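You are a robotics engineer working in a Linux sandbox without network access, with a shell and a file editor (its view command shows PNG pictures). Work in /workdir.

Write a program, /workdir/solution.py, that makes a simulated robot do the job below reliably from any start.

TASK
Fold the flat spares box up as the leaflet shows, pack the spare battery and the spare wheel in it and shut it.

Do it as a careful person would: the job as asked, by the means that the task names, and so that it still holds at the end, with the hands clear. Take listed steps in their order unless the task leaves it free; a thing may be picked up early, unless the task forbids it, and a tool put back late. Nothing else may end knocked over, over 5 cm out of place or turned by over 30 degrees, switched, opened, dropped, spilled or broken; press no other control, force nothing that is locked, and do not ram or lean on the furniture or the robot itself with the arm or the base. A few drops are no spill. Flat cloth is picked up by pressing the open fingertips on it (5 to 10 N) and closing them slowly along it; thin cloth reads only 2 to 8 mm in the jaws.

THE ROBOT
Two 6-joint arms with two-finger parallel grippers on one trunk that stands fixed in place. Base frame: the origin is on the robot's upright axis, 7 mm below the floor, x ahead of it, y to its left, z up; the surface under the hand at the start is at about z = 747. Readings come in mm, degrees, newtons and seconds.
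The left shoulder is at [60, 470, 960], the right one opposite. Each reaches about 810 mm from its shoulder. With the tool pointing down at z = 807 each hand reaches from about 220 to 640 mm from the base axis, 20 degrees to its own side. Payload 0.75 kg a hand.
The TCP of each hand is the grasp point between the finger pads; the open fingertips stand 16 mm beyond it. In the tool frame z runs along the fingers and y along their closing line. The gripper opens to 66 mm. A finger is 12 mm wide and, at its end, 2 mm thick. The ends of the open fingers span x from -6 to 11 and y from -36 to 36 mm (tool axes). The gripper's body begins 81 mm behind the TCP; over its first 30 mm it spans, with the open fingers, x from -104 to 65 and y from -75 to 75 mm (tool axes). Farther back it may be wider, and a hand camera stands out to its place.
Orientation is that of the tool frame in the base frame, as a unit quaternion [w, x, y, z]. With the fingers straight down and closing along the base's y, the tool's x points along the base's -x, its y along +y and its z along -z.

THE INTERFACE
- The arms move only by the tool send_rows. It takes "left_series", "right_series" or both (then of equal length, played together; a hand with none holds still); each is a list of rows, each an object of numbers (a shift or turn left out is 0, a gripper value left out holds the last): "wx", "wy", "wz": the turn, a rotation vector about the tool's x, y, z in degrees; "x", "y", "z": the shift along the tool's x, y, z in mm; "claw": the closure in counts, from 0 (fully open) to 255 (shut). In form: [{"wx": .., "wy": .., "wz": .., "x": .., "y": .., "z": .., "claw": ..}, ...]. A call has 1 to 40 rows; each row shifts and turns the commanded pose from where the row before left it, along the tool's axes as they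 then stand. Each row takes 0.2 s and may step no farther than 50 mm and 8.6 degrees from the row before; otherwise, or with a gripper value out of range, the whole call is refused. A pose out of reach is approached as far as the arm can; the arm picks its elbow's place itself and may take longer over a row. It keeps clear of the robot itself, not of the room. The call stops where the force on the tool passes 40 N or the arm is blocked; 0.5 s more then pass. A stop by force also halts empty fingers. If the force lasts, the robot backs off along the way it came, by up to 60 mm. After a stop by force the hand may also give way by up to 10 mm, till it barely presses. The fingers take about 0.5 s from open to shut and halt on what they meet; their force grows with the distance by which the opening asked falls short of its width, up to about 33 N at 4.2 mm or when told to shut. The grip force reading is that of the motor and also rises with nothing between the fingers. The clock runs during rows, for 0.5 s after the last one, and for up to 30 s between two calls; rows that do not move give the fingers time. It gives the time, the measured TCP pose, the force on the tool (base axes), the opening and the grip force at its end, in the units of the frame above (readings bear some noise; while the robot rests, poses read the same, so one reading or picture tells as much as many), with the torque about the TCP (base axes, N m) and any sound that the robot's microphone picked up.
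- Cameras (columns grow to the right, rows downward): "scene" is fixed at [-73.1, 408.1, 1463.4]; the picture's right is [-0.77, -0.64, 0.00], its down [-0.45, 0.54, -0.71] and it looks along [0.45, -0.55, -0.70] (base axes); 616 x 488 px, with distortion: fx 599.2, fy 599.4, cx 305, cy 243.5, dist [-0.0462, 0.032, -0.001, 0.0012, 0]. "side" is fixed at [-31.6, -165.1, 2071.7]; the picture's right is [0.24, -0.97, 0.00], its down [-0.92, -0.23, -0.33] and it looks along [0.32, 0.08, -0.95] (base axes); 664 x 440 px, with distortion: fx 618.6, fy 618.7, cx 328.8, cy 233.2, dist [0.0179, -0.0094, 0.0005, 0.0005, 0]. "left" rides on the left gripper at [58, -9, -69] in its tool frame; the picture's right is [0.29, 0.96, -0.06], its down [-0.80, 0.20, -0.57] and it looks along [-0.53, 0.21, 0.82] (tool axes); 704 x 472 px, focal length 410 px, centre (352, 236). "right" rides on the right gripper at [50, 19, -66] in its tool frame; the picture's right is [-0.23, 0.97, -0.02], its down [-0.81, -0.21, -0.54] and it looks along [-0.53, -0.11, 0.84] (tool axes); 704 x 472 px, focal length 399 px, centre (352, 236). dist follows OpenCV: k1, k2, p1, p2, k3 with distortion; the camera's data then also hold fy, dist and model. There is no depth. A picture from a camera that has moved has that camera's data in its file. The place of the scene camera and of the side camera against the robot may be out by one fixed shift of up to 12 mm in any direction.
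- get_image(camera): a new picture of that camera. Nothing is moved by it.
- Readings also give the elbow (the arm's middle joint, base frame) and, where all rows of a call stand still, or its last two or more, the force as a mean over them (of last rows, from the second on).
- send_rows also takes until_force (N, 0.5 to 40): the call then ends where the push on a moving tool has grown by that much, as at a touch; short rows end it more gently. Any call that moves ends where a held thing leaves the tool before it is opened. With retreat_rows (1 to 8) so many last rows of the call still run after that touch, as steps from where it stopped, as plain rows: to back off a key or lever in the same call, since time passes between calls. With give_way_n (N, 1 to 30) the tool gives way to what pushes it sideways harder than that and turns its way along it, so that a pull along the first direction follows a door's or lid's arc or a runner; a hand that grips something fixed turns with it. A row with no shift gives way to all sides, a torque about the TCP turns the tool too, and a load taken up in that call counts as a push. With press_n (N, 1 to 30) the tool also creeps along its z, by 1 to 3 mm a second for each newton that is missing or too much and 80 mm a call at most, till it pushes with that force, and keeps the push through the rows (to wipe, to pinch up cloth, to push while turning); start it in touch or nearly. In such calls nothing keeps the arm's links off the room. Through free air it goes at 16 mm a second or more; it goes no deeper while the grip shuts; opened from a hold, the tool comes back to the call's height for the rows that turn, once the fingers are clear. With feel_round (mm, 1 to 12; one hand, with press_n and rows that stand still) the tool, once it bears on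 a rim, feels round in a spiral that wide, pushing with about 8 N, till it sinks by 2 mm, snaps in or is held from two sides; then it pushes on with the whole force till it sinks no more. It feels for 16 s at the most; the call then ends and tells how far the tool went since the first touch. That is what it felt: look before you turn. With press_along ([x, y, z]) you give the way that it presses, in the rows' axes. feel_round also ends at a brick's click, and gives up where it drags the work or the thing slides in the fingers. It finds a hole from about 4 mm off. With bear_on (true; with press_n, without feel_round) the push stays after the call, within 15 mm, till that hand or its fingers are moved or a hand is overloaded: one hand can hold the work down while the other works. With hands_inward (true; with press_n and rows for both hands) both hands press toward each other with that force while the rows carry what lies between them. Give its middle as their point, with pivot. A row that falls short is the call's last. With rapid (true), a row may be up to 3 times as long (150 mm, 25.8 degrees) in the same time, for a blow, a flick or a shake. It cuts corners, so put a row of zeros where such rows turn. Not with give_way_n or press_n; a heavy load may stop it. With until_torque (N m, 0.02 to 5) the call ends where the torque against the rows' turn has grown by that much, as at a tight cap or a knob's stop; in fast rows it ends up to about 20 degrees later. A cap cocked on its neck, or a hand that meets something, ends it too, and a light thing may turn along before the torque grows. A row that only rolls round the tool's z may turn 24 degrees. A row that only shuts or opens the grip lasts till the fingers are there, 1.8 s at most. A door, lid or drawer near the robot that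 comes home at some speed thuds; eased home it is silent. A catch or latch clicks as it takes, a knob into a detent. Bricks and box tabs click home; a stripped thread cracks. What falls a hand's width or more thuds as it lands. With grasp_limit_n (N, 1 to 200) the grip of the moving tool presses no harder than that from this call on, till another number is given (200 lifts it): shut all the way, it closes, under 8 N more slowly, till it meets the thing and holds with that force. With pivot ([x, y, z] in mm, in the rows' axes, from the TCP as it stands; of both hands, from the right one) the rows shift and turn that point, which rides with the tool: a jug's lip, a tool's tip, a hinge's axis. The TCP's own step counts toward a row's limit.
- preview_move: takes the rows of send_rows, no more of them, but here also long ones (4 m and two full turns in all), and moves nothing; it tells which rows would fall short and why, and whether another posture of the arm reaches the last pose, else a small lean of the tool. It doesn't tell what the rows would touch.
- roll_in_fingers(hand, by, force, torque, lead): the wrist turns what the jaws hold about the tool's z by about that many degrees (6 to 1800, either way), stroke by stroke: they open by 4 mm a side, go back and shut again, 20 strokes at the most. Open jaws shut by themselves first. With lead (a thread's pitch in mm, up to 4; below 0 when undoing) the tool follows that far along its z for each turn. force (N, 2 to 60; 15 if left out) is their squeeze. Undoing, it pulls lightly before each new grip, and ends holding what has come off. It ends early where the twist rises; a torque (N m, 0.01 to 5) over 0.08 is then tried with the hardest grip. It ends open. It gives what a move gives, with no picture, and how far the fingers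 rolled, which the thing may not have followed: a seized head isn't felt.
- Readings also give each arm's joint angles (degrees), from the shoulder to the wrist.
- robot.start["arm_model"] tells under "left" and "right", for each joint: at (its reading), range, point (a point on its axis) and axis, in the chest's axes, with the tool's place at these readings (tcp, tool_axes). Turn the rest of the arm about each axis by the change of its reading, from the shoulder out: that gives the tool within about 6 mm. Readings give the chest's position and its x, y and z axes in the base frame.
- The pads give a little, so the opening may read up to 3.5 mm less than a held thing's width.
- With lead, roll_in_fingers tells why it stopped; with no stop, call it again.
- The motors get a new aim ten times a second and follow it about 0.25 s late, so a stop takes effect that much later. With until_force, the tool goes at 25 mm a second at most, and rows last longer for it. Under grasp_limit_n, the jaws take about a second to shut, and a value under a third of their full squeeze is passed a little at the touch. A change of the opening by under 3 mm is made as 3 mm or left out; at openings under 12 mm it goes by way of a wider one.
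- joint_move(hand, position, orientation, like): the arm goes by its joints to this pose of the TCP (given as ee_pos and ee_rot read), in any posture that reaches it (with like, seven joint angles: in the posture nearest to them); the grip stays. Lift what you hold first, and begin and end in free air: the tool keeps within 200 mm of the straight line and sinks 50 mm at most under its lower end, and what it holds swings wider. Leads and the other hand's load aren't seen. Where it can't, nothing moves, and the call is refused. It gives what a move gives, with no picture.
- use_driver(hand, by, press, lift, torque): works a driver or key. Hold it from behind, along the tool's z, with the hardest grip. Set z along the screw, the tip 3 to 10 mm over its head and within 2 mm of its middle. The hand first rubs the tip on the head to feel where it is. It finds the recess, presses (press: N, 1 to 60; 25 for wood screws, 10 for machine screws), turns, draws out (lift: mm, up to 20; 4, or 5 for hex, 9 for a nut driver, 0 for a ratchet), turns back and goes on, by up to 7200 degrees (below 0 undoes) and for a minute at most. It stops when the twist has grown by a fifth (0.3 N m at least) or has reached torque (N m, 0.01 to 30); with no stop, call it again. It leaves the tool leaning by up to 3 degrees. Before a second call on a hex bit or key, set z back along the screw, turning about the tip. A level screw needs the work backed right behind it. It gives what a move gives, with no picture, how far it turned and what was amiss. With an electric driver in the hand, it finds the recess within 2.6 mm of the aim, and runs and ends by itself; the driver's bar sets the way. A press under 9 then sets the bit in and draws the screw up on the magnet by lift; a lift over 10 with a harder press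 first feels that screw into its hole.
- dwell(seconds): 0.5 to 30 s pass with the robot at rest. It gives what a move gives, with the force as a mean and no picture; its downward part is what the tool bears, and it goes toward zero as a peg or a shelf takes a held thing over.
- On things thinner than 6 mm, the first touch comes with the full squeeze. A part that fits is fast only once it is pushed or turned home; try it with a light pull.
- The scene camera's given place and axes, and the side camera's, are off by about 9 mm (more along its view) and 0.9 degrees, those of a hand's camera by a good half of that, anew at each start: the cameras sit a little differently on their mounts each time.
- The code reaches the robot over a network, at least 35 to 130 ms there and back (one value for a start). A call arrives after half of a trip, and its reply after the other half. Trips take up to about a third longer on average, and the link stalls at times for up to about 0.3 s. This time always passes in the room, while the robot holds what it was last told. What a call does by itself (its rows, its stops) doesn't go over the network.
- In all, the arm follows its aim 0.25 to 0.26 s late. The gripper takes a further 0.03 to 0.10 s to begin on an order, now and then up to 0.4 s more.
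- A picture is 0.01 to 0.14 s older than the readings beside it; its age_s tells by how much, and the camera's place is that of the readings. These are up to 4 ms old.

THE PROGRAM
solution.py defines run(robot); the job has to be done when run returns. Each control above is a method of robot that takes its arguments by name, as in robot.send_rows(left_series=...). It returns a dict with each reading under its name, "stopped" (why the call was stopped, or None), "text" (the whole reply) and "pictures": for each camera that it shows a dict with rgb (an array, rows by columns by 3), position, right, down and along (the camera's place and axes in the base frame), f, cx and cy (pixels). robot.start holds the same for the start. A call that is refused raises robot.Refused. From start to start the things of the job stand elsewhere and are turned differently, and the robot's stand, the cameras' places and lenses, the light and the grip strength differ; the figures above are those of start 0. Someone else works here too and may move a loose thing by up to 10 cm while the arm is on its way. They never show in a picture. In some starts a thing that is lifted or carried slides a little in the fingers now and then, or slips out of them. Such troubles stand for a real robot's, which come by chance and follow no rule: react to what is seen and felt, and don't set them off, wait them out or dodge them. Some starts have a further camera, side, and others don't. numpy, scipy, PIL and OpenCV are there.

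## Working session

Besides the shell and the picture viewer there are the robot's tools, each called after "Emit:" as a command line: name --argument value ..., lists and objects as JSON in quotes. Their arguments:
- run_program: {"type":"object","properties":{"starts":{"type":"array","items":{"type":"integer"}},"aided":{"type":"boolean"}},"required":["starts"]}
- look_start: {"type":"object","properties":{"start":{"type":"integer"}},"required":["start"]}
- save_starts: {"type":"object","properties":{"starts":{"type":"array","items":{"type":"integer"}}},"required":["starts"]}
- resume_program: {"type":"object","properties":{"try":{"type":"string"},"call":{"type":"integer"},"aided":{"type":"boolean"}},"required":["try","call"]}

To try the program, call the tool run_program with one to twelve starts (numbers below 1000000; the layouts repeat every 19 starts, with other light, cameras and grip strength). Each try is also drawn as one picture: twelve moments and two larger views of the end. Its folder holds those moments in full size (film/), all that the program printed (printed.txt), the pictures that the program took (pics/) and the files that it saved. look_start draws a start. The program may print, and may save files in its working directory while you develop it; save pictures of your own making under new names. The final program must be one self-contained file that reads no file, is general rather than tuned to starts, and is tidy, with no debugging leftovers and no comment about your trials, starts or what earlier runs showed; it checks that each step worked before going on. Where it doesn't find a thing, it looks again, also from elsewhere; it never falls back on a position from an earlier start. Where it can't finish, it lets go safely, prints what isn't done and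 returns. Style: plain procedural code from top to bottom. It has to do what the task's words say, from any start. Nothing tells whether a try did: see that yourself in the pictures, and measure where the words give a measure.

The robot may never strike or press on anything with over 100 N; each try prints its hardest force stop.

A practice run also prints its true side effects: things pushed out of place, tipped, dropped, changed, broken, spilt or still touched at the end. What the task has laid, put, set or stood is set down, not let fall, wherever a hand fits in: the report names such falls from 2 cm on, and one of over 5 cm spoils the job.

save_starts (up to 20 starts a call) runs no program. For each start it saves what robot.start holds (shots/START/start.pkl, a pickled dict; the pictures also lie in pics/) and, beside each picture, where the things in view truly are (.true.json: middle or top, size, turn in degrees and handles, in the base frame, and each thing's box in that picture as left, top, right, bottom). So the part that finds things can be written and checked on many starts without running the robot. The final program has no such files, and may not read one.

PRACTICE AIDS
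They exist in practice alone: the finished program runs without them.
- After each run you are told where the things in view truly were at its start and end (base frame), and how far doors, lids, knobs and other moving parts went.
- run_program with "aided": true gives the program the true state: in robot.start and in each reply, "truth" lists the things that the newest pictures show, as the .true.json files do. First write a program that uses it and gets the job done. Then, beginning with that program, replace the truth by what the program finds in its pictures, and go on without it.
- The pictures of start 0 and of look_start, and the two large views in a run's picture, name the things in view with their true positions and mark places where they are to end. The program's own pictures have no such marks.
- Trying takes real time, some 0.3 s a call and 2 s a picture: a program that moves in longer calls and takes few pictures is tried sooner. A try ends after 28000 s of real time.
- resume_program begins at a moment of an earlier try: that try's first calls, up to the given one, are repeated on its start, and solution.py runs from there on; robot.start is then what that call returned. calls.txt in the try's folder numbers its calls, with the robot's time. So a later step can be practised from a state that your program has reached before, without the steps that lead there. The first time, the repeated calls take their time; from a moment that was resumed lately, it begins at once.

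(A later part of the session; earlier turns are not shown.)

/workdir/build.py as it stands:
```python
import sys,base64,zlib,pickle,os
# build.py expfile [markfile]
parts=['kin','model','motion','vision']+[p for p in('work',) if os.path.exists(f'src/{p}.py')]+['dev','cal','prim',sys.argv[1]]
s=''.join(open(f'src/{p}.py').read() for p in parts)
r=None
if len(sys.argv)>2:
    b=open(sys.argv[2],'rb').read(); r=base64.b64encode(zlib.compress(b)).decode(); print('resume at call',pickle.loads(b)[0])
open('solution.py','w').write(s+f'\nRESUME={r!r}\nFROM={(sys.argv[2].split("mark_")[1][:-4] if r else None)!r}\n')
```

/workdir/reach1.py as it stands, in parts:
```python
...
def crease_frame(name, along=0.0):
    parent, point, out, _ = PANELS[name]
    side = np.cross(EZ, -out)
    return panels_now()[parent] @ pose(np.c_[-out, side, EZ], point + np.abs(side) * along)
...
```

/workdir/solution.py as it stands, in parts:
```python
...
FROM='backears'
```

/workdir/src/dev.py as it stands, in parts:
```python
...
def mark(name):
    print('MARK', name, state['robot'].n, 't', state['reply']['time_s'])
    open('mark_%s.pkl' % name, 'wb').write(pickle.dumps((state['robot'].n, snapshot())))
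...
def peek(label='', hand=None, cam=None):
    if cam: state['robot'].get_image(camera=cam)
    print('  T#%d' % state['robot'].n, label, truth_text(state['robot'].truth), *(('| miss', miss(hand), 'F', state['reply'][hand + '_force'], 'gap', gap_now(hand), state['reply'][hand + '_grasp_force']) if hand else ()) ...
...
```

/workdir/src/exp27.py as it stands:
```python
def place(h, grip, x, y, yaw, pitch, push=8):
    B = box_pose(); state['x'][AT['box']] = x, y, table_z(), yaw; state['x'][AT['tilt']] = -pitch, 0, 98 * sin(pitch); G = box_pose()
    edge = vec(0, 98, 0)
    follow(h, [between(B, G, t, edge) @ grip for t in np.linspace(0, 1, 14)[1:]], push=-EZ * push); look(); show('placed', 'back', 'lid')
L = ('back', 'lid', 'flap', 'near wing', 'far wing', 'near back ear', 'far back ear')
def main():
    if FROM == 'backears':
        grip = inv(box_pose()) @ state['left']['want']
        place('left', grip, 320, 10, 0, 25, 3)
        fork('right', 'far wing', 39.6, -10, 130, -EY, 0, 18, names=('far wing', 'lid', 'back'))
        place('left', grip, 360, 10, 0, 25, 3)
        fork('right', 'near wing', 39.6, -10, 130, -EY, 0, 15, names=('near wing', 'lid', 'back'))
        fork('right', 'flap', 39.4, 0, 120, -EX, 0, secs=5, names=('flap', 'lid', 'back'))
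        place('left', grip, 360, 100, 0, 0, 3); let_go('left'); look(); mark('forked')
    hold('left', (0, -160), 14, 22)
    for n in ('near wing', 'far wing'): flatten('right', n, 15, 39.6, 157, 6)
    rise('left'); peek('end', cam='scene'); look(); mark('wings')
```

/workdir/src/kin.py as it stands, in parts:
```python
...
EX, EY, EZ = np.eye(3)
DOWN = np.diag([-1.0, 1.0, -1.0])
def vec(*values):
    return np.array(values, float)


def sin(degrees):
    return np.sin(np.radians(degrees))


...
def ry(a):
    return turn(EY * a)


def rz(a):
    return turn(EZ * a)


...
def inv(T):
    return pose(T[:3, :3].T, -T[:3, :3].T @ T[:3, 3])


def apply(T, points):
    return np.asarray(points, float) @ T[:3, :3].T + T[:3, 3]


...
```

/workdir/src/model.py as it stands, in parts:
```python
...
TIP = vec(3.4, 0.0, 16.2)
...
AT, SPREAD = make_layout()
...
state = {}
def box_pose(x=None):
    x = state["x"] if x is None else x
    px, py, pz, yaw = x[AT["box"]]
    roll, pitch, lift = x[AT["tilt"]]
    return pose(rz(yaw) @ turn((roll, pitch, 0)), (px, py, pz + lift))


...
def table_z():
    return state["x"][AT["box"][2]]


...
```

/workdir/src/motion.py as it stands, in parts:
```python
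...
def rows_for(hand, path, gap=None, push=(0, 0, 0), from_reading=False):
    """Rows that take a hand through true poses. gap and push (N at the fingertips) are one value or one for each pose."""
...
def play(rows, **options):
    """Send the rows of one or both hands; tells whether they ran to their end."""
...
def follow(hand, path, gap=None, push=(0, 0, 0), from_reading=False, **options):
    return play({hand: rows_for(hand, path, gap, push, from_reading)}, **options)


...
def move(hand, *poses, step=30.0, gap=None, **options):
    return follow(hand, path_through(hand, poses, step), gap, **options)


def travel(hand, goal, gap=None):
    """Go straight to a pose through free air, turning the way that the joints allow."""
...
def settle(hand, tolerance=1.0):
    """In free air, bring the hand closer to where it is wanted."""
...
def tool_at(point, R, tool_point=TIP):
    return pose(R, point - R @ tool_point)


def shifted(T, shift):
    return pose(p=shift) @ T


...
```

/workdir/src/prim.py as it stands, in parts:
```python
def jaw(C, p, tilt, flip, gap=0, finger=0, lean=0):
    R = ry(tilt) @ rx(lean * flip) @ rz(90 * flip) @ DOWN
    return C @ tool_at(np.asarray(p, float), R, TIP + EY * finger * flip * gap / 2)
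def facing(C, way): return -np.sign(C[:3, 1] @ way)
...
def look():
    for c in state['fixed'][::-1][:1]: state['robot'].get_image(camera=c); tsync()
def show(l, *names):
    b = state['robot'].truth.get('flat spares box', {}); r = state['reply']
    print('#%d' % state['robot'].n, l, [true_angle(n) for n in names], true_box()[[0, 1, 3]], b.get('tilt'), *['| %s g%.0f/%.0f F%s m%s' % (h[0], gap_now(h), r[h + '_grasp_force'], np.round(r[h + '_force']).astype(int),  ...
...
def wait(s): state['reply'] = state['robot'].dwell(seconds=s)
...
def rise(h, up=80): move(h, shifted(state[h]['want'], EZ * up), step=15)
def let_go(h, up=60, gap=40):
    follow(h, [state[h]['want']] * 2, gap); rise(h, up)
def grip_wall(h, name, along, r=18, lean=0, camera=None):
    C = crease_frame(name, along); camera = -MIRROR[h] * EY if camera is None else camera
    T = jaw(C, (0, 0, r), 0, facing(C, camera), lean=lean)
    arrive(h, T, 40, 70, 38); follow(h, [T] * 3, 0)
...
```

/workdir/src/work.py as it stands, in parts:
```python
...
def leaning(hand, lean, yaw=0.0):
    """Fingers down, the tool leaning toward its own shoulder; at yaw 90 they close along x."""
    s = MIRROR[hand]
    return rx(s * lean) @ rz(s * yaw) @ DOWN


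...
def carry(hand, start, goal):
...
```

```bash
cd /workdir && python3 - <<'E'
e=open('src/exp27.py').read()
open('src/prim.py','a').write(e[:e.index('def main')])
E
cat > src/exp28.py <<'E'
def behind(back, lid, r, lean=48, off=1.5):
    p = apply(crease_frame('back'), ry(back) @ (-48.2 * EX + ry(lid) @ vec(-r, 0, -off)))
    return tool_at(p, rz(state['x'][AT['box'][3]]) @ leaning('right', lean, -90), TIP + 5 * EX * (back + lid < 138))
def main():
    if FROM == 'wings':
        travel('right', tool_at(vec(360, -330, 900), leaning('right', 48, -90)), 0)
        grip_wall('left', 'front', 0, 18, camera=-EX); grip = inv(box_pose()) @ state['left']['want']
        place('left', grip, 355, 95, 0, 14, 3)
        T = behind(-8, 0, 165)
        move('right', shifted(T, -EY * 55), T, step=10); show('under', *L)
        state['x'][AT['tilt']] = 0; T = behind(35, 0, 170); state['x'][AT['tilt']] = -14, 0, 98 * sin(14)
        move('right', T, step=10)
        place('left', grip, 355, 95, 0, 0, 8)
        follow('right', [behind(b, 0, 170) for b in np.linspace(35, 90, 12)[1:]] + [behind(90, l, 170) for l in (4, 8, 12, 15)]); show('up', *L)
        wait(4); show('held', *L)
        follow('right', [behind(90, l, 170) for l in (10, 5)] + [behind(b, 0, 170) for b in np.linspace(90, 40, 10)]); show('back', *L)
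        let_go('left'); state['robot'].get_image(camera='scene'); T = dict(state['robot'].truth); look(); T.update(state['robot'].truth)
        for name, p, c in (('spare wheel', (-35, -25), (330, 280)), ('spare battery', (30, 25), (443, 281))):
            carry('left', tool_at(vec(*c, table_z() + 4), DOWN), tool_at(apply(box_pose(), (*p, 7)), DOWN))
        look(); mark('packed')
    if FROM in ('wings', 'packed'):
        grip_wall('left', 'front', 0, 18, camera=-EX); follow('left', [state['left']['want']], 0, -EZ * 8)
        follow('right', [behind(b, 0, np.interp(b, [60, 90], [170, 60])) for b in np.linspace(40, 90, 16)[1:]]); show('up', *L)
        follow('right', [behind(90, l, 60) for l in np.linspace(0, 25, 6)[1:]]); show('25', *L)
        C = crease_frame('front'); flip = facing(C, -EX)
        follow('left', [jaw(C, (-1.5, 0, 18), 0, flip, g, 1) for g in (14, 20, 26)], (14, 20, 26)); show('open', *L)
        follow('left', [jaw(C, (-2, 0, z), t, flip, 26, 1) for z, t in zip(np.linspace(18, 50, 12).clip(0, 36), np.linspace(0, -48, 12))]); show('stop', *L)
        for ls in np.linspace(25, 65, 13)[1:].reshape(4, 3): follow('right', [behind(90, l, 60) for l in ls]); show('%d' % ls[-1], *L)
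        look(); mark('over')
    C = crease_frame('front'); flip = facing(C, -EX)
    P = lambda a, t, g: jaw(C, vec(193.2, 0, 48.2) + ry(a) @ vec(-153, 0, 1.5), -t, flip, g, -1)
    move('left', shifted(state['left']['want'], (0, 40, 30)), shifted(P(42, 28, 66), EY * 50), P(42, 28, 66), gap=66, step=15); settle('left'); show('above', *L)
    follow('left', [P(a, 28, 66) for a in np.linspace(42, 17, 10)[1:]]); show('17', *L)
    T = behind(90, 0, -8, 35)
    move('right', shifted(state['right']['want'], (0, -75, 10)), shifted(T, -EY * 12), step=12); settle('right'); move('right', T, step=4); show('stop', *L)
    gs = np.linspace(66, 30, 9)[1:]
    play({'left': rows_for('left', [P(17, 28, g) for g in gs], gs - 2, [-EY * n for n in (0, 0, 0, 5, 10, 15, 15, 15)]), 'right': rows_for('right', [T] * 8, 0, [EY * n for n in (0, 0, 0, 5, 10, 15, 15, 15)])}); show('folded', *L)
    follow('left', [P(a, t, 30) for a, t in zip(np.linspace(17, 9, 6), np.linspace(28, 34, 6))], None, -EY * 15); show('in', *L)
    A = [(9, 28, 31), (9, 22, 33), (9, 15, 36), (9, 8, 42), (9, 0, 50)]
    play({'left': rows_for('left', [P(*a) for a in A], [a[2] for a in A]), 'right': rows_for('right', [T])}); show('free', *L)
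    follow('left', [P(a, 0, 50) for a in np.linspace(9, -0.5, 8)[1:]], None, -EZ * 10); show('home', *L)
    wait(3); show('held', *L)
    rise('left'); move('right', shifted(T, (0, -40, 60))); show('off', *L)
    for k in range(3): wait(20); show('wait', *L)
    peek('end', cam='scene'); mark('shut')
E
python3 build.py exp28 runs/053_start10/mark_wings.pkl
```

```text
resume at call 470
```

Emit:
resume_program --try "053_start10" --call 470 --aided true

```text
start 10: the program ran to its end; ended at 1116 s after 82 calls; force stops 0; side effects: none; picture: runs/054_start10/film.png
truly, at the start (base frame, mm): flat spares box middle [390.0, -187.0, 735.0], turned 179.0 degrees; spare battery middle [449.0, 105.0, 743.0], turned -31.0 degrees; flat spares box inside top [390.0, -189.0, 737.0], turned 179.0 degrees; spare wheel middle [343.0, 54.0, 743.0], turned -85.0 degrees; flat spares box right side middle [274.0, -185.0, 735.0], turned to 0.0 degrees (shut 90.0, open 0.0); flat spares box right front ear middle [276.0, -63.0, 735.0], turned to -0.0 degrees (shut 90.0, open 0.0); flat spares box front wall middle [392.0, -66.0, 735.0], turned to -0.0 degrees (shut 90.0, open 0.0); flat spares box wall top middle [392.0, -39.0, 735.0], turned to -0.0 degrees (shut 90.0, open 0.0); flat spares box right back ear middle [272.0, -305.0, 735.0], turned to 0.0 degrees (shut 90.0, open 0.0); flat spares box back wall middle [388.0, -308.0, 735.0], turned to -0.0 degrees (shut 90.0, open 0.0); flat spares box inner wall middle [392.0, -12.0, 735.0], turned to 0.0 degrees (shut 90.0, open 0.0); flat spares box left side middle [505.0, -189.0, 735.0], turned to 0.0 degrees (shut 90.0, open 0.0); flat spares box left front ear middle [507.0, -66.0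, 735.0], turned to -0.0 degrees (shut 90.0, open 0.0); flat spares box left back ear middle [503.0, -309.0, 735.0], turned to 0.0 degrees (shut 90.0, open 0.0); flat spares box right lid wing middle [280.0, -425.0, 735.0], turned to 0.0 degrees (shut 90.0, open 0.0); flat spares box lid middle [386.0, -423.0, 735.0], turned to 0.0 degrees (shut 90.0, open 0.0)
truly, at the end (base frame, mm): flat spares box middle [361.0, 146.0, 735.0], turned -180.0 degrees; spare battery middle [392.0, 168.0, 746.0], turned 1.0 degrees; flat spares box inside top [361.0, 144.0, 737.0], turned -180.0 degrees; spare wheel middle [326.0, 118.0, 746.0], turned -82.0 degrees; flat spares box lid middle [361.0, -7.0, 859.0], turned to 28.8 degrees (shut 90.0, open 0.0); flat spares box right lid wing middle [275.0, 10.0, 867.0], turned to 93.7 degrees (shut 90.0, open 0.0); flat spares box lid flap middle [361.0, -11.0, 951.0], turned to 93.3 degrees (shut 90.0, open 0.0); flat spares box wall top middle [361.0, 239.0, 784.0], turned to 88.3 degrees (shut 90.0, open 0.0); flat spares box back wall middle [361.0, 33.0, 753.0], turned to 46.6 degrees (shut 90.0, open 0.0); flat spares box inner wall middle [361.0, 236.0, 760.0], turned to 90.9 degrees (shut 90.0, open 0.0); flat spares box front wall middle [361.0, 243.0, 760.0], turned to 89.4 degrees (shut 90.0, open 0.0); flat spares box right back ear middle [296.0, 51.0, 760.0], turned to 87.3 degrees (shut 90.0, open 0.0); flat spares box right side middle [269.0, 146.0, 760.0], turned to 89.5 degrees (shut 90.0, open 0.0); flat spares box left side middle [453.0, 146.0, 760.0], turned to 89.4 degrees (shut 90.0, open 0.0); spares box leaflet middle [688.0, -343.0, 867.0], turned -88.0 degrees
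truly, parts that move: flat spares box right side turns from 90 (shut) to 0 (open) degrees: 0 at the start, 0 to 89.6 on the way, 89.5 at the end; flat spares box right front ear turns from 90 (shut) to 0 (open) degrees: -0 at the start, -0 to -0 on the way, -0 at the end; flat spares box front wall turns from 90 (shut) to 0 (open) degrees: -0 at the start, -0 to 90.5 on the way, 89.4 at the end; flat spares box wall top turns from 90 (shut) to 0 (open) degrees: -0 at the start, -0 to 91.7 on the way, 88.3 at the end; flat spares box right back ear turns from 90 (shut) to 0 (open) degrees: 0 at the start, 0 to 92.6 on the way, 87.3 at the end; flat spares box back wall turns from 90 (shut) to 0 (open) degrees: -0 at the start, -7.5 to 90.7 on the way, 46.6 at the end; flat spares box inner wall turns from 90 (shut) to 0 (open) degrees: 0 at the start, 0 to 90.9 on the way, 90.9 at the end; flat spares box left side turns from 90 (shut) to 0 (open) degrees: 0 at the start, 0 to 89.5 on the way, 89.4 at the end
```

```bash
cd /workdir && cat $(ls -d runs/* | tail -1)/out.txt | cut -c1-190
```

```text
#481 placed [-2.1, -1.0] [355.2 101.4  -0.1] 12 | l g9/21 F[ 6 -5 -3] m[1 1 0] | r g0/16 F[ 8  1 -4] m[-2  1  1]
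#482 under [-2.1, -1.0, 72.1, 93.8, 102.0, 84.6, 85.2] [355.2 101.4  -0.1] 12 | l g9/20 F[ 7 -4 -4] m[0 0 0] | r g0/17 F[-5 -4  4] m[-3 -1  0]
#485 placed [19.4, 12.9] [354.6 102.4   0.3] 4 | l g9/20 F[-5  7 11] m[ 0  3 -1] | r g0/16 F[-1 -1 -7] m[-2 -1  0]
#486 up [90.5, 12.3, 72.1, 93.8, 101.9, 90.0, 90.0] [355.2 102.4   0.5] 2 | l g9/21 F[-3  6  9] m[-1  3 -2] | r g0/17 F[ -7 -10   1] m[-1 -2 -1]
#487 held [90.5, 12.5, 72.1, 93.8, 101.9, 90.0, 90.0] [354.8 102.4   0.5] 1 | l g9/21 F[-4  6  8] m[-1  2 -2] | r g0/16 F[ -7 -10   1] m[-1 -2 -1]
#488 back [40.5, 0.1, 72.1, 93.8, 101.9, 87.4, 88.0] [354.8 102.4   0.5] 0 | l g9/21 F[-4  5  9] m[-1  2 -1] | r g0/17 F[-1  0  3] m[-1 -1  0]
grip 51.4 13.3
grip 33.5 12.4
MARK packed 514 t 997.3
#524 up [84.9, 3.9, 72.1, 93.8, 101.9, 89.2, 89.2] [354.6 105.    0.5] 0 | l g9/21 F[ 1 -1 14] m[-1  0  1] | r g0/16 F[-6 -9  4] m[-2 -3  0]
#525 25 [90.5, 19.2, 72.1, 93.8, 101.9, 90.1, 90.1] [354.6 105.    0.5] 0 | l g9/21 F[ 0 -2 12] m[-1  0  1] | r g0/16 F[ -6 -11   4] m[ 0 -2  1]
#526 open [90.5, 18.6, 72.0, 93.8, 101.8, 90.1, 90.1] [356.8 106.8   0. ] 0 | l g26/2 F[-8 10  3] m[ 0  4 -1] | r g0/17 F[ -6 -10   4] m[-1 -1  1]
#527 stop [90.5, 20.7, 72.0, 93.8, 101.8, 90.1, 90.1] [355.2 104.6   0.1] 0 | l g26/1 F[1 1 5] m[0 2 1] | r g0/17 F[ -6 -11   3] m[-1 -1  1]
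#528 35 [90.5, 30.8, 72.0, 93.8, 101.8, 90.1, 90.1] [355.2 104.6   0.1] 0 | l g26/1 F[1 1 3] m[0 2 1] | r g0/16 F[ -6 -10   6] m[ 0 -1  1]
#529 45 [90.5, 40.9, 72.0, 93.8, 101.8, 90.1, 90.1] [355.2 104.6   0.1] 0 | l g26/1 F[1 2 4] m[0 2 1] | r g0/16 F[ -6 -10   6] m[ 0 -1  2]
#530 55 [90.5, 52.7, 72.0, 93.8, 101.8, 90.1, 90.1] [355.2 104.6   0.1] 0 | l g26/1 F[2 1 4] m[0 2 1] | r g0/16 F[ -5 -12   5] m[ 1 -2  0]
#531 65 [90.5, 64.2, 72.0, 93.8, 101.8, 90.1, 90.1] [355.2 104.6   0.1] 0 | l g26/1 F[1 2 3] m[0 2 1] | r g0/17 F[ -6 -12   6] m[ 1 -2  1]
MARK over 532 t 1024.0
#537 above [90.7, 27.5, 159.9, 93.8, 101.8, 92.6, None] [363.2 132.4   1.7] 0 | l g64/0 F[ 2 12 -6] m[ 0 -1 -3] | r g0/16 F[ -4 -19  21] m[11  1 23]
#538 17 [75.9, 58.4, 149.3, 93.7, 101.8, 88.6, None] [363.2 132.8   1.8] 0 | l g66/0 F[1 1 5] m[-13 -11  -4] | r g0/16 F[ 2 -5  8] m[ 9  0 11]
#541 stop [54.2, 30.6, 93.4, 93.7, 101.8, 87.4, None] [361.6 132.6   1.5] 0 | l g66/0 F[ 1 -1  4] m[-13 -11  -5] | r g0/17 F[-7 -9  3] m[0 0 0]
#542 folded [57.2, 29.9, 93.3, 93.7, 101.8, 87.3, None] [360.6 145.6   0.3] 0 | l g28/0 F[-5  5 -1] m[-17 -25   0] | r g0/16 F[-4 -8  3] m[-9 15  6]
#543 in [57.2, 29.9, 93.3, 93.7, 101.8, 87.3, None] [360.8 145.6   0.1] 0 | l g28/0 F[ 2 -1  4] m[-17 -26   2] | r g0/16 F[-4 -7  4] m[-9 15  6]
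#544 free [51.8, 29.9, 93.3, 93.7, 101.8, 87.3, None] [360.8 145.8   0. ] 0 | l g50/0 F[-7  7  1] m[-13 -13  -5] | r g0/17 F[1 2 2] m[2 6 3]
#545 home [51.8, 29.9, 93.3, 93.7, 101.8, 87.3, None] [360.8 145.8   0. ] 0 | l g50/0 F[ 0 -1  4] m[-18  -7 -14] | r g0/16 F[0 2 3] m[2 6 3]
#546 held [51.8, 29.9, 93.3, 93.7, 101.8, 87.3, None] [360.8 145.8   0. ] 0 | l g50/0 F[ 1 -2  5] m[-18  -7 -14] | r g0/16 F[2 2 2] m[2 6 3]
#548 off [46.6, 28.8, 93.3, 93.7, 101.8, 87.3, None] [360.8 145.8   0. ] 0 | l g50/0 F[ 1 -1 -7] m[-11 -12  -1] | r g0/16 F[ 7  8 -5] m[2 2 0]
#549 wait [46.6, 28.8, 93.3, 93.7, 101.8, 87.3, None] [360.8 145.8   0. ] 0 | l g50/0 F[ 1 -1 -7] m[-11 -12  -1] | r g0/17 F[ 7 10 -5] m[2 2 1]
#550 wait [46.6, 28.8, 93.3, 93.7, 101.8, 87.3, None] [360.8 145.8   0. ] 0 | l g50/0 F[ 0 -1 -6] m[-11 -12  -1] | r g0/16 F[ 6  8 -5] m[2 2 1]
#551 wait [46.6, 28.8, 93.3, 93.7, 101.8, 87.3, None] [360.8 145.8   0. ] 0 | l g50/0 F[ 0  0 -6] m[-11 -12  -1] | r g0/16 F[ 6  8 -5] m[2 1 1]
  T#552 end box [361.0, 146.0, 735.0] 0.0 tilt 0 lid 28.8, near wing 93.7, far wing 101.8, flap 93.3, rim 88.3, back 46.6, inner 90.9, front 89.4, near back ear 87.3, near side 89.5, far sid
MARK shut 552 t 1115.9
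```

View /workdir/runs/054_start10/film.png

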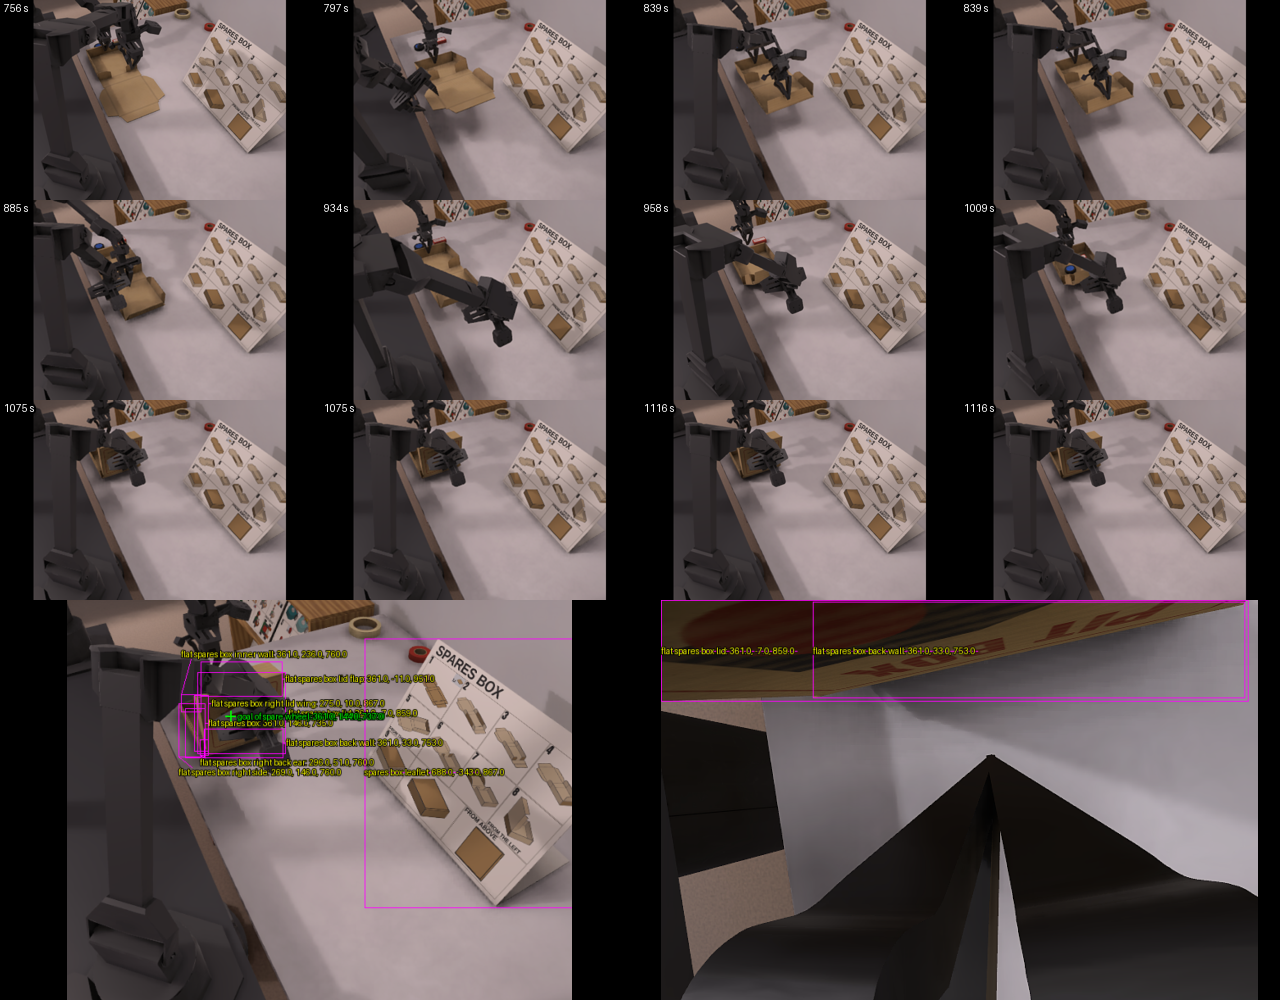

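```bash
cd /workdir && ls runs | tail -2 && ls runs/054_start10 && sed -n '528,540p' runs/054_start10/calls.txt
```

```text
053_start10
054_start10
calls.txt
film
film.png
log.pkl
mark_over.pkl
mark_packed.pkl
mark_shut.pkl
moves.pkl
out.txt
pics
printed.txt
solution.py
528 1020.2 s send_rows
529 1021.5 s send_rows
530 1022.7 s send_rows
531 1024.0 s send_rows
532 1024.1 s get_image
533 1027.4 s send_rows
534 1028.4 s send_rows
535 1029.5 s send_rows
536 1030.5 s send_rows
537 1031.8 s send_rows
538 1034.2 s send_rows
539 1037.1 s send_rows
540 1038.1 s send_rows
```

```bash
cd /workdir && python3 - <<'E'
s=open('src/exp28.py').read()
old=s[s.index("    move('left', shifted(state['left']['want'], (0, 40, 30))"):s.index("    follow('left', [P(a, 28, 66)")]
new="""    move('left', shifted(state['left']['want'], (0, 50, 5)), step=10); show('out', *L)
    move('left', shifted(state['left']['want'], (0, 0, 120)), step=20); show('high', *L)
    move('left', P(42, 28, 66), gap=66, step=15); settle('left'); show('above', *L)
"""
s=s.replace(old,new)
open('src/exp28.py','w').write(s)
E
python3 build.py exp28 runs/054_start10/mark_over.pkl
```

```text
resume at call 532
```

Emit:
resume_program --try "054_start10" --call 532 --aided true

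```text
start 10: the program ran to its end; ended at 1118 s after 23 calls; force stops 0; side effects: pit box lid is still touched; spare battery was let fall 5 cm into its place; picture: runs/055_start10/film.png
truly, at the start (base frame, mm): flat spares box middle [390.0, -187.0, 735.0], turned 179.0 degrees; spare battery middle [449.0, 105.0, 743.0], turned -31.0 degrees; flat spares box inside top [390.0, -189.0, 737.0], turned 179.0 degrees; spare wheel middle [343.0, 54.0, 743.0], turned -85.0 degrees; flat spares box right side middle [274.0, -185.0, 735.0], turned to 0.0 degrees (shut 90.0, open 0.0); flat spares box right front ear middle [276.0, -63.0, 735.0], turned to -0.0 degrees (shut 90.0, open 0.0); flat spares box front wall middle [392.0, -66.0, 735.0], turned to -0.0 degrees (shut 90.0, open 0.0); flat spares box wall top middle [392.0, -39.0, 735.0], turned to -0.0 degrees (shut 90.0, open 0.0); flat spares box right back ear middle [272.0, -305.0, 735.0], turned to 0.0 degrees (shut 90.0, open 0.0); flat spares box back wall middle [388.0, -308.0, 735.0], turned to -0.0 degrees (shut 90.0, open 0.0); flat spares box inner wall middle [392.0, -12.0, 735.0], turned to 0.0 degrees (shut 90.0, open 0.0); flat spares box left side middle [505.0, -189.0, 735.0], turned to 0.0 degrees (shut 90.0, open 0.0); flat spares box left front ear middle [507.0, -66.0, 735.0], turned to -0.0 degrees (shut 90.0, open 0.0); flat spares box left back ear middle [503.0, -309.0, 735.0], turned to 0.0 degrees (shut 90.0, open 0.0); flat spares box right lid wing middle [280.0, -425.0, 735.0], turned to 0.0 degrees (shut 90.0, open 0.0); flat spares box lid middle [386.0, -423.0, 735.0], turned to 0.0 degrees (shut 90.0, open 0.0)
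truly, at the end (base frame, mm): flat spares box middle [350.0, 195.0, 735.0], turned 176.0 degrees; spare battery middle [443.0, 305.0, 743.0], turned -4.0 degrees; flat spares box inside top [350.0, 194.0, 737.0], turned 176.0 degrees; spare wheel middle [315.0, 166.0, 746.0], turned -87.0 degrees; flat spares box lid middle [337.0, 6.0, 840.0], turned to 0.9 degrees (shut 90.0, open 0.0); flat spares box lid flap middle [334.0, -45.0, 925.0], turned to 72.1 degrees (shut 90.0, open 0.0); flat spares box left lid wing middle [421.0, 12.0, 854.0], turned to 101.8 degrees (shut 90.0, open 0.0); flat spares box right lid wing middle [252.0, 24.0, 854.0], turned to 93.7 degrees (shut 90.0, open 0.0); flat spares box wall top middle [356.0, 289.0, 784.0], turned to 89.4 degrees (shut 90.0, open 0.0); flat spares box left side middle [441.0, 189.0, 760.0], turned to 89.4 degrees (shut 90.0, open 0.0); flat spares box inner wall middle [356.0, 285.0, 760.0], turned to 89.7 degrees (shut 90.0, open 0.0); flat spares box back wall middle [342.0, 83.0, 753.0], turned to 47.6 degrees (shut 90.0, open 0.0); flat spares box front wall middle [356.0, 292.0, 760.0], turned to 89.4 degrees (shut 90.0, open 0.0); flat spares box left back ear middle [408.0, 97.0, 760.0], turned to 88.0 degrees (shut 90.0, open 0.0); flat spares box right side middle [258.0, 202.0, 760.0], turned to 89.5 degrees (shut 90.0, open 0.0); flat spares box right back ear middle [279.0, 106.0, 760.0], turned to 87.3 degrees (shut 90.0, open 0.0)
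truly, parts that move: flat spares box right side turns from 90 (shut) to 0 (open) degrees: 0 at the start, 0 to 89.6 on the way, 89.5 at the end; flat spares box right front ear turns from 90 (shut) to 0 (open) degrees: -0 at the start, -0 to -0 on the way, -0 at the end; flat spares box front wall turns from 90 (shut) to 0 (open) degrees: -0 at the start, -0 to 90.5 on the way, 89.4 at the end; flat spares box wall top turns from 90 (shut) to 0 (open) degrees: -0 at the start, -0 to 90.8 on the way, 89.4 at the end; flat spares box right back ear turns from 90 (shut) to 0 (open) degrees: 0 at the start, 0 to 90 on the way, 87.3 at the end; flat spares box back wall turns from 90 (shut) to 0 (open) degrees: -0 at the start, -2.1 to 90.5 on the way, 47.6 at the end; flat spares box inner wall turns from 90 (shut) to 0 (open) degrees: 0 at the start, 0 to 89.9 on the way, 89.7 at the end; flat spares box left side turns from 90 (shut) to 0 (open) degrees: 0 at the start, 0 to 89.5 on the way, 89.4 at the end
```

```bash
cd /workdir && cat $(ls -d runs/* | tail -1)/out.txt | cut -c1-190
```

```text
#533 out [68.0, 3.3, 72.1, 93.7, 101.8, 88.0, 88.0] [352.4 192.8  -2.6] 0 | l g26/0 F[-1 -1 -6] m[ 48 125  68] | r g0/17 F[-7 -9  4] m[1 0 5]
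#534 high [68.0, 3.3, 72.1, 93.7, 101.8, 88.0, 88.0] [352.4 192.8  -2.6] 0 | l g26/0 F[ 1 -2 -5] m[ 53 127  64] | r g0/16 F[-5 -8  4] m[1 0 5]
#539 above [68.0, 3.3, 72.1, 93.7, 101.8, 88.0, 88.0] [352.2 192.8  -2.7] 0 | l g66/0 F[-7  6  2] m[ 5  6 10] | r g0/16 F[-6 -9  5] m[1 0 5]
#540 17 [68.0, 3.3, 72.1, 93.7, 101.8, 88.0, 88.0] [352.2 192.8  -2.7] 0 | l g66/0 F[1 0 4] m[6 9 7] | r g0/16 F[-5 -9  3] m[1 0 5]
#544 stop [55.6, 1.7, 72.1, 93.7, 101.8, 87.4, 88.0] [352.4 193.   -2.6] 0 | l g66/0 F[ 1 -1  4] m[6 9 7] | r g0/16 F[-6 -9  4] m[ 0 -1  0]
#545 folded [59.6, 1.8, 72.1, 93.7, 101.8, 87.4, 88.0] [349.8 195.4  -4.1] 0 | l g28/0 F[-7  4  2] m[ 5 -7 12] | r g0/16 F[-2 -4  2] m[-8 14  6]
#546 in [59.6, 1.8, 72.1, 93.7, 101.8, 87.4, 88.0] [349.8 195.4  -4.1] 0 | l g28/0 F[ 2 -2  4] m[ 3 -5 12] | r g0/17 F[-2 -3  2] m[-8 14  6]
#547 free [57.2, 1.8, 72.1, 93.7, 101.8, 87.4, 88.0] [349.8 195.4  -4. ] 0 | l g50/0 F[-8  7  1] m[8 5 7] | r g0/17 F[1 3 3] m[2 5 4]
#548 home [57.2, 1.8, 72.1, 93.7, 101.8, 87.4, 88.0] [349.8 195.4  -4. ] 0 | l g50/0 F[ 0 -1  3] m[ 2 13 -2] | r g0/17 F[1 2 3] m[2 5 4]
#549 held [57.2, 1.8, 72.1, 93.7, 101.8, 87.4, 88.0] [349.8 195.4  -4. ] 0 | l g50/0 F[ 0 -1  4] m[ 2 13 -2] | r g0/16 F[1 2 3] m[2 5 4]
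#551 off [47.8, 0.9, 72.1, 93.7, 101.8, 87.3, 88.0] [349.8 195.4  -4. ] 0 | l g50/0 F[ 0  0 -6] m[ 8  8 11] | r g0/16 F[ 7  8 -5] m[-1  3  3]
#552 wait [47.6, 0.9, 72.1, 93.7, 101.8, 87.3, 88.0] [349.8 195.4  -4. ] 0 | l g50/0 F[-1  0 -6] m[ 8  8 11] | r g0/17 F[ 7  8 -5] m[-2  2  3]
#553 wait [47.6, 0.9, 72.1, 93.7, 101.8, 87.3, 88.0] [349.8 195.4  -4. ] 0 | l g50/0 F[ 0  1 -6] m[ 8  8 11] | r g0/17 F[ 6  8 -6] m[-2  2  3]
#554 wait [47.6, 0.9, 72.1, 93.7, 101.8, 87.3, 88.0] [349.8 195.4  -4. ] 0 | l g50/0 F[ 0 -1 -6] m[ 9  8 11] | r g0/17 F[ 6  7 -5] m[-2  1  3]
  T#555 end box [350.0, 195.0, 735.0] -4.0 tilt 0 flap 72.1, far wing 101.8, near wing 93.7, rim 89.4, far side 89.4, inner 89.7, back 47.6, front 89.4, far back ear 88.0, near side 89.5, ne
MARK shut 555 t 1118.1
```

```bash
cd /workdir && python3 build.py exp28 runs/053_start10/mark_wings.pkl
```

```text
resume at call 470
```

Emit:
resume_program --try "053_start10" --call 470 --aided true

```text
start 10: the program ran to its end; ended at 1130 s after 90 calls; force stops 1, the hardest at 46 N; side effects: pit box lid is still touched; picture: runs/056_start10/film.png
truly, at the start (base frame, mm): flat spares box middle [390.0, -187.0, 735.0], turned 179.0 degrees; spare battery middle [449.0, 105.0, 743.0], turned -31.0 degrees; flat spares box inside top [390.0, -189.0, 737.0], turned 179.0 degrees; spare wheel middle [343.0, 54.0, 743.0], turned -85.0 degrees; flat spares box right side middle [274.0, -185.0, 735.0], turned to 0.0 degrees (shut 90.0, open 0.0); flat spares box right front ear middle [276.0, -63.0, 735.0], turned to -0.0 degrees (shut 90.0, open 0.0); flat spares box front wall middle [392.0, -66.0, 735.0], turned to -0.0 degrees (shut 90.0, open 0.0); flat spares box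 wall top middle [392.0, -39.0, 735.0], turned to -0.0 degrees (shut 90.0, open 0.0); flat spares box right back ear middle [272.0, -305.0, 735.0], turned to 0.0 degrees (shut 90.0, open 0.0); flat spares box back wall middle [388.0, -308.0, 735.0], turned to -0.0 degrees (shut 90.0, open 0.0); flat spares box inner wall middle [392.0, -12.0, 735.0], turned to 0.0 degrees (shut 90.0, open 0.0); flat spares box left side middle [505.0, -189.0, 735.0], turned to 0.0 degrees (shut 90.0, open 0.0); flat spares box left front ear middle [507.0, -66.0, 735.0], turned to -0.0 degrees (shut 90.0, open 0.0); flat spares box left back ear middle [503.0, -309.0, 735.0], turned to 0.0 degrees (shut 90.0, open 0.0); flat spares box right lid wing middle [280.0, -425.0, 735.0], turned to 0.0 degrees (shut 90.0, open 0.0); flat spares box lid middle [386.0, -423.0, 735.0], turned to 0.0 degrees (shut 90.0, open 0.0)
truly, at the end (base frame, mm): flat spares box middle [339.0, 10.0, 735.0], turned 178.0 degrees; spare battery middle [447.0, 280.0, 743.0], turned -3.0 degrees; flat spares box lid flap middle [341.0, 63.0, 889.0], turned to 71.9 degrees (shut 90.0, open 0.0); flat spares box back wall middle [335.0, -91.0, 759.0], turned to 80.2 degrees (shut 90.0, open 0.0); flat spares box lid middle [338.0, -24.0, 841.0], turned to 60.2 degrees (shut 90.0, open 0.0); flat spares box left back ear middle [400.0, -86.0, 760.0], turned to 88.9 degrees (shut 90.0, open 0.0); flat spares box wall top middle [342.0, 103.0, 784.0], turned to 83.8 degrees (shut 90.0, open 0.0); flat spares box left lid wing middle [421.0, -13.0, 829.0], turned to 101.5 degrees (shut 90.0, open 0.0); flat spares box right lid wing middle [252.0, -7.0, 829.0], turned to 93.5 degrees (shut 90.0, open 0.0);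 flat spares box inner wall middle [342.0, 100.0, 761.0], turned to 95.3 degrees (shut 90.0, open 0.0); flat spares box left side middle [430.0, 7.0, 760.0], turned to 89.3 degrees (shut 90.0, open 0.0); flat spares box right side middle [247.0, 13.0, 760.0], turned to 89.5 degrees (shut 90.0, open 0.0); spares box leaflet middle [688.0, -343.0, 867.0], turned -88.0 degrees
truly, parts that move: flat spares box right side turns from 90 (shut) to 0 (open) degrees: 0 at the start, 0 to 89.6 on the way, 89.5 at the end; flat spares box right front ear turns from 90 (shut) to 0 (open) degrees: -0 at the start, -0 to -0 on the way, -0 at the end; flat spares box front wall turns from 90 (shut) to 0 (open) degrees: -0 at the start, -0 to 90.5 on the way, 89.5 at the end; flat spares box wall top turns from 90 (shut) to 0 (open) degrees: -0 at the start, -0 to 90.6 on the way, 83.8 at the end; flat spares box right back ear turns from 90 (shut) to 0 (open) degrees: 0 at the start, 0 to 90.1 on the way, 88.9 at the end; flat spares box back wall turns from 90 (shut) to 0 (open) degrees: -0 at the start, -2.1 to 90.5 on the way, 80.2 at the end; flat spares box inner wall turns from 90 (shut) to 0 (open) degrees: 0 at the start, 0 to 96 on the way, 95.3 at the end; flat spares box left side turns from 90 (shut) to 0 (open) degrees: 0 at the start, 0 to 89.5 on the way, 89.3 at the end
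```

```bash
cd /workdir && cat $(ls -d runs/* | tail -1)/out.txt | tail -n +7 | cut -c1-190
```

```text
grip 51.4 13.3
grip 33.5 12.4
   #514 stopped in row 5 (left hand): the held thing left the tool; the commanded pose is now the 
MARK packed 519 t 1008.3
#529 up [86.2, 4.2, 72.0, 93.7, 101.8, 89.3, 89.3] [333.6  -1.6  -2.1] 0 | l g8/21 F[-2  4 10] m[0 0 0] | r g0/16 F[-5 -6  3] m[3 1 4]
#530 25 [90.5, 18.9, 72.0, 93.7, 101.8, 90.1, 90.1] [333.6  -1.6  -2.1] 0 | l g8/21 F[-2  4 11] m[0 1 0] | r g0/16 F[-6 -9  4] m[3 0 5]
#531 open [90.5, 19.4, 71.9, 93.7, 101.8, 90.1, 90.1] [336.2  -1.8  -1.8] 0 | l g27/1 F[-7 13  2] m[ 2  3 -3] | r g0/17 F[-6 -8  4] m[3 1 5]
#532 stop [90.5, 21.3, 71.9, 93.7, 101.8, 90.1, 90.1] [334.   -3.6  -2.3] 0 | l g26/1 F[1 1 3] m[2 1 0] | r g0/16 F[-6 -8  4] m[3 1 5]
#533 35 [90.5, 30.0, 71.9, 93.7, 101.8, 90.1, 90.1] [333.6  -3.8  -2. ] 0 | l g26/1 F[1 1 3] m[1 1 0] | r g0/16 F[-6 -8  4] m[4 0 6]
#534 45 [90.5, 39.0, 71.9, 93.7, 101.8, 90.1, 90.1] [333.6  -3.8  -2. ] 0 | l g26/1 F[0 1 3] m[1 1 0] | r g0/17 F[-5 -8  5] m[4 0 7]
#535 55 [90.5, 49.0, 71.9, 93.7, 101.8, 90.1, 90.1] [334.   -3.8  -1.8] 0 | l g26/1 F[0 1 3] m[1 1 0] | r g0/16 F[ -5 -10   5] m[ 4 -1  6]
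#536 65 [90.5, 59.7, 71.9, 93.7, 101.8, 90.1, 90.1] [334.   -3.8  -1.8] 0 | l g26/1 F[0 1 3] m[1 1 0] | r g0/16 F[-5 -8  6] m[4 0 7]
MARK over 537 t 1035.3
#538 out [90.5, 58.7, 71.9, 93.7, 101.8, 90.0, 90.1] [334.3  -1.1  -1.9] 0 | l g26/0 F[ 6 -5 -8] m[ 1 -1  1] | r g0/16 F[-4 -6  4] m[5 2 8]
#539 high [90.5, 58.7, 71.9, 93.7, 101.8, 90.0, 90.1] [334.3  -1.1  -1.9] 0 | l g26/0 F[ 0  0 -7] m[ 0 -1 -1] | r g0/16 F[-4 -5  5] m[5 2 8]
#543 above [90.5, 58.7, 96.7, 93.7, 101.8, 90.0, 90.0] [333.9  -1.4  -1.6] 0 | l g66/0 F[ 5 -4 -4] m[ 0  0 -1] | r g0/16 F[-4 -6  5] m[5 2 8]
#544 17 [90.5, 70.8, 72.6, 93.7, 101.8, 90.0, 90.0] [334.   -2.1  -1.9] 0 | l g66/0 F[ 2 -2  5] m[-1 -4  3] | r g0/16 F[-3 -5  4] m[5 2 8]
#549 stop [90.5, 71.0, 72.6, 93.7, 101.8, 90.0, 90.0] [334.   -2.1  -1.9] 0 | l g66/0 F[ 1 -3  5] m[-1 -4  2] | r g0/16 F[-6 -6  4] m[ 1 -1 -1]
#550 folded [86.4, 69.8, 150.2, 93.7, 101.8, 89.3, 89.3] [333.7   7.6  -1.6] 0 | l g28/2 F[-7 12  4] m[ -3 -15  10] | r g0/16 F[-4 -8  2] m[-3  9  1]
   #551 stopped in row 1 (left hand): the held thing left the tool; the commanded pose is now the 
#551 in [86.4, 69.6, 149.6, 93.7, 101.8, 89.3, 89.3] [333.7   7.6  -1.6] 0 | l g28/2 F[-3  5  0] m[0 0 0] | r g0/16 F[ 0  1 -2] m[0 0 0]
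#552 free [90.5, 76.1, 87.5, 93.7, 101.8, 90.0, 90.0] [337.8   9.9  -1.8] 0 | l g50/0 F[-7  9  2] m[ 1 -4  7] | r g0/16 F[ 6  5 -7] m[3 5 7]
   #553 stopped in row 7 (left hand): the force on the tool passed its limit at 46 N (the readings
#553 home [86.4, 82.4, 71.9, 93.5, 101.5, 89.3, 89.3] [338.4   8.6  -2.1] 0 | l g52/3 F[-2  4  1] m[0 0 0] | r g0/16 F[ 1  0 -1] m[0 0 0]
#554 held [86.5, 82.4, 71.9, 93.5, 101.5, 89.3, 89.3] [338.4   8.6  -2.1] 0 | l g52/2 F[-3  4  1] m[0 0 0] | r g0/16 F[2 0 0] m[0 0 0]
#556 off [80.2, 60.2, 71.9, 93.5, 101.5, 88.9, 88.9] [338.6   9.9  -2. ] 0 | l g50/0 F[ 0 -1 -6] m[ 3 -1  8] | r g0/17 F[ 7  6 -5] m[5 4 6]
#557 wait [80.2, 60.2, 71.9, 93.5, 101.5, 88.9, 88.9] [338.6   9.9  -2. ] 0 | l g50/0 F[-1 -1 -6] m[ 3 -1  8] | r g0/17 F[ 7  6 -5] m[4 3 7]
#558 wait [80.2, 60.2, 71.9, 93.5, 101.5, 88.9, 88.9] [338.6   9.9  -2. ] 0 | l g50/0 F[ 0 -1 -6] m[ 3 -1  8] | r g0/16 F[ 6  6 -6] m[4 3 7]
#559 wait [80.2, 60.2, 71.9, 93.5, 101.5, 88.9, 88.9] [338.6   9.9  -2. ] 0 | l g50/0 F[-1 -2 -5] m[ 3 -1  8] | r g0/16 F[ 6  6 -6] m[4 3 7]
  T#560 end box [339.0, 10.0, 735.0] -2.0 tilt 0 flap 71.9, back 80.2, lid 60.2, far back ear 88.9, rim 83.8, far wing 101.5, near wing 93.5, inner 95.3, far side 89.3, near side 89.5
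MARK shut 560 t 1129.9
```

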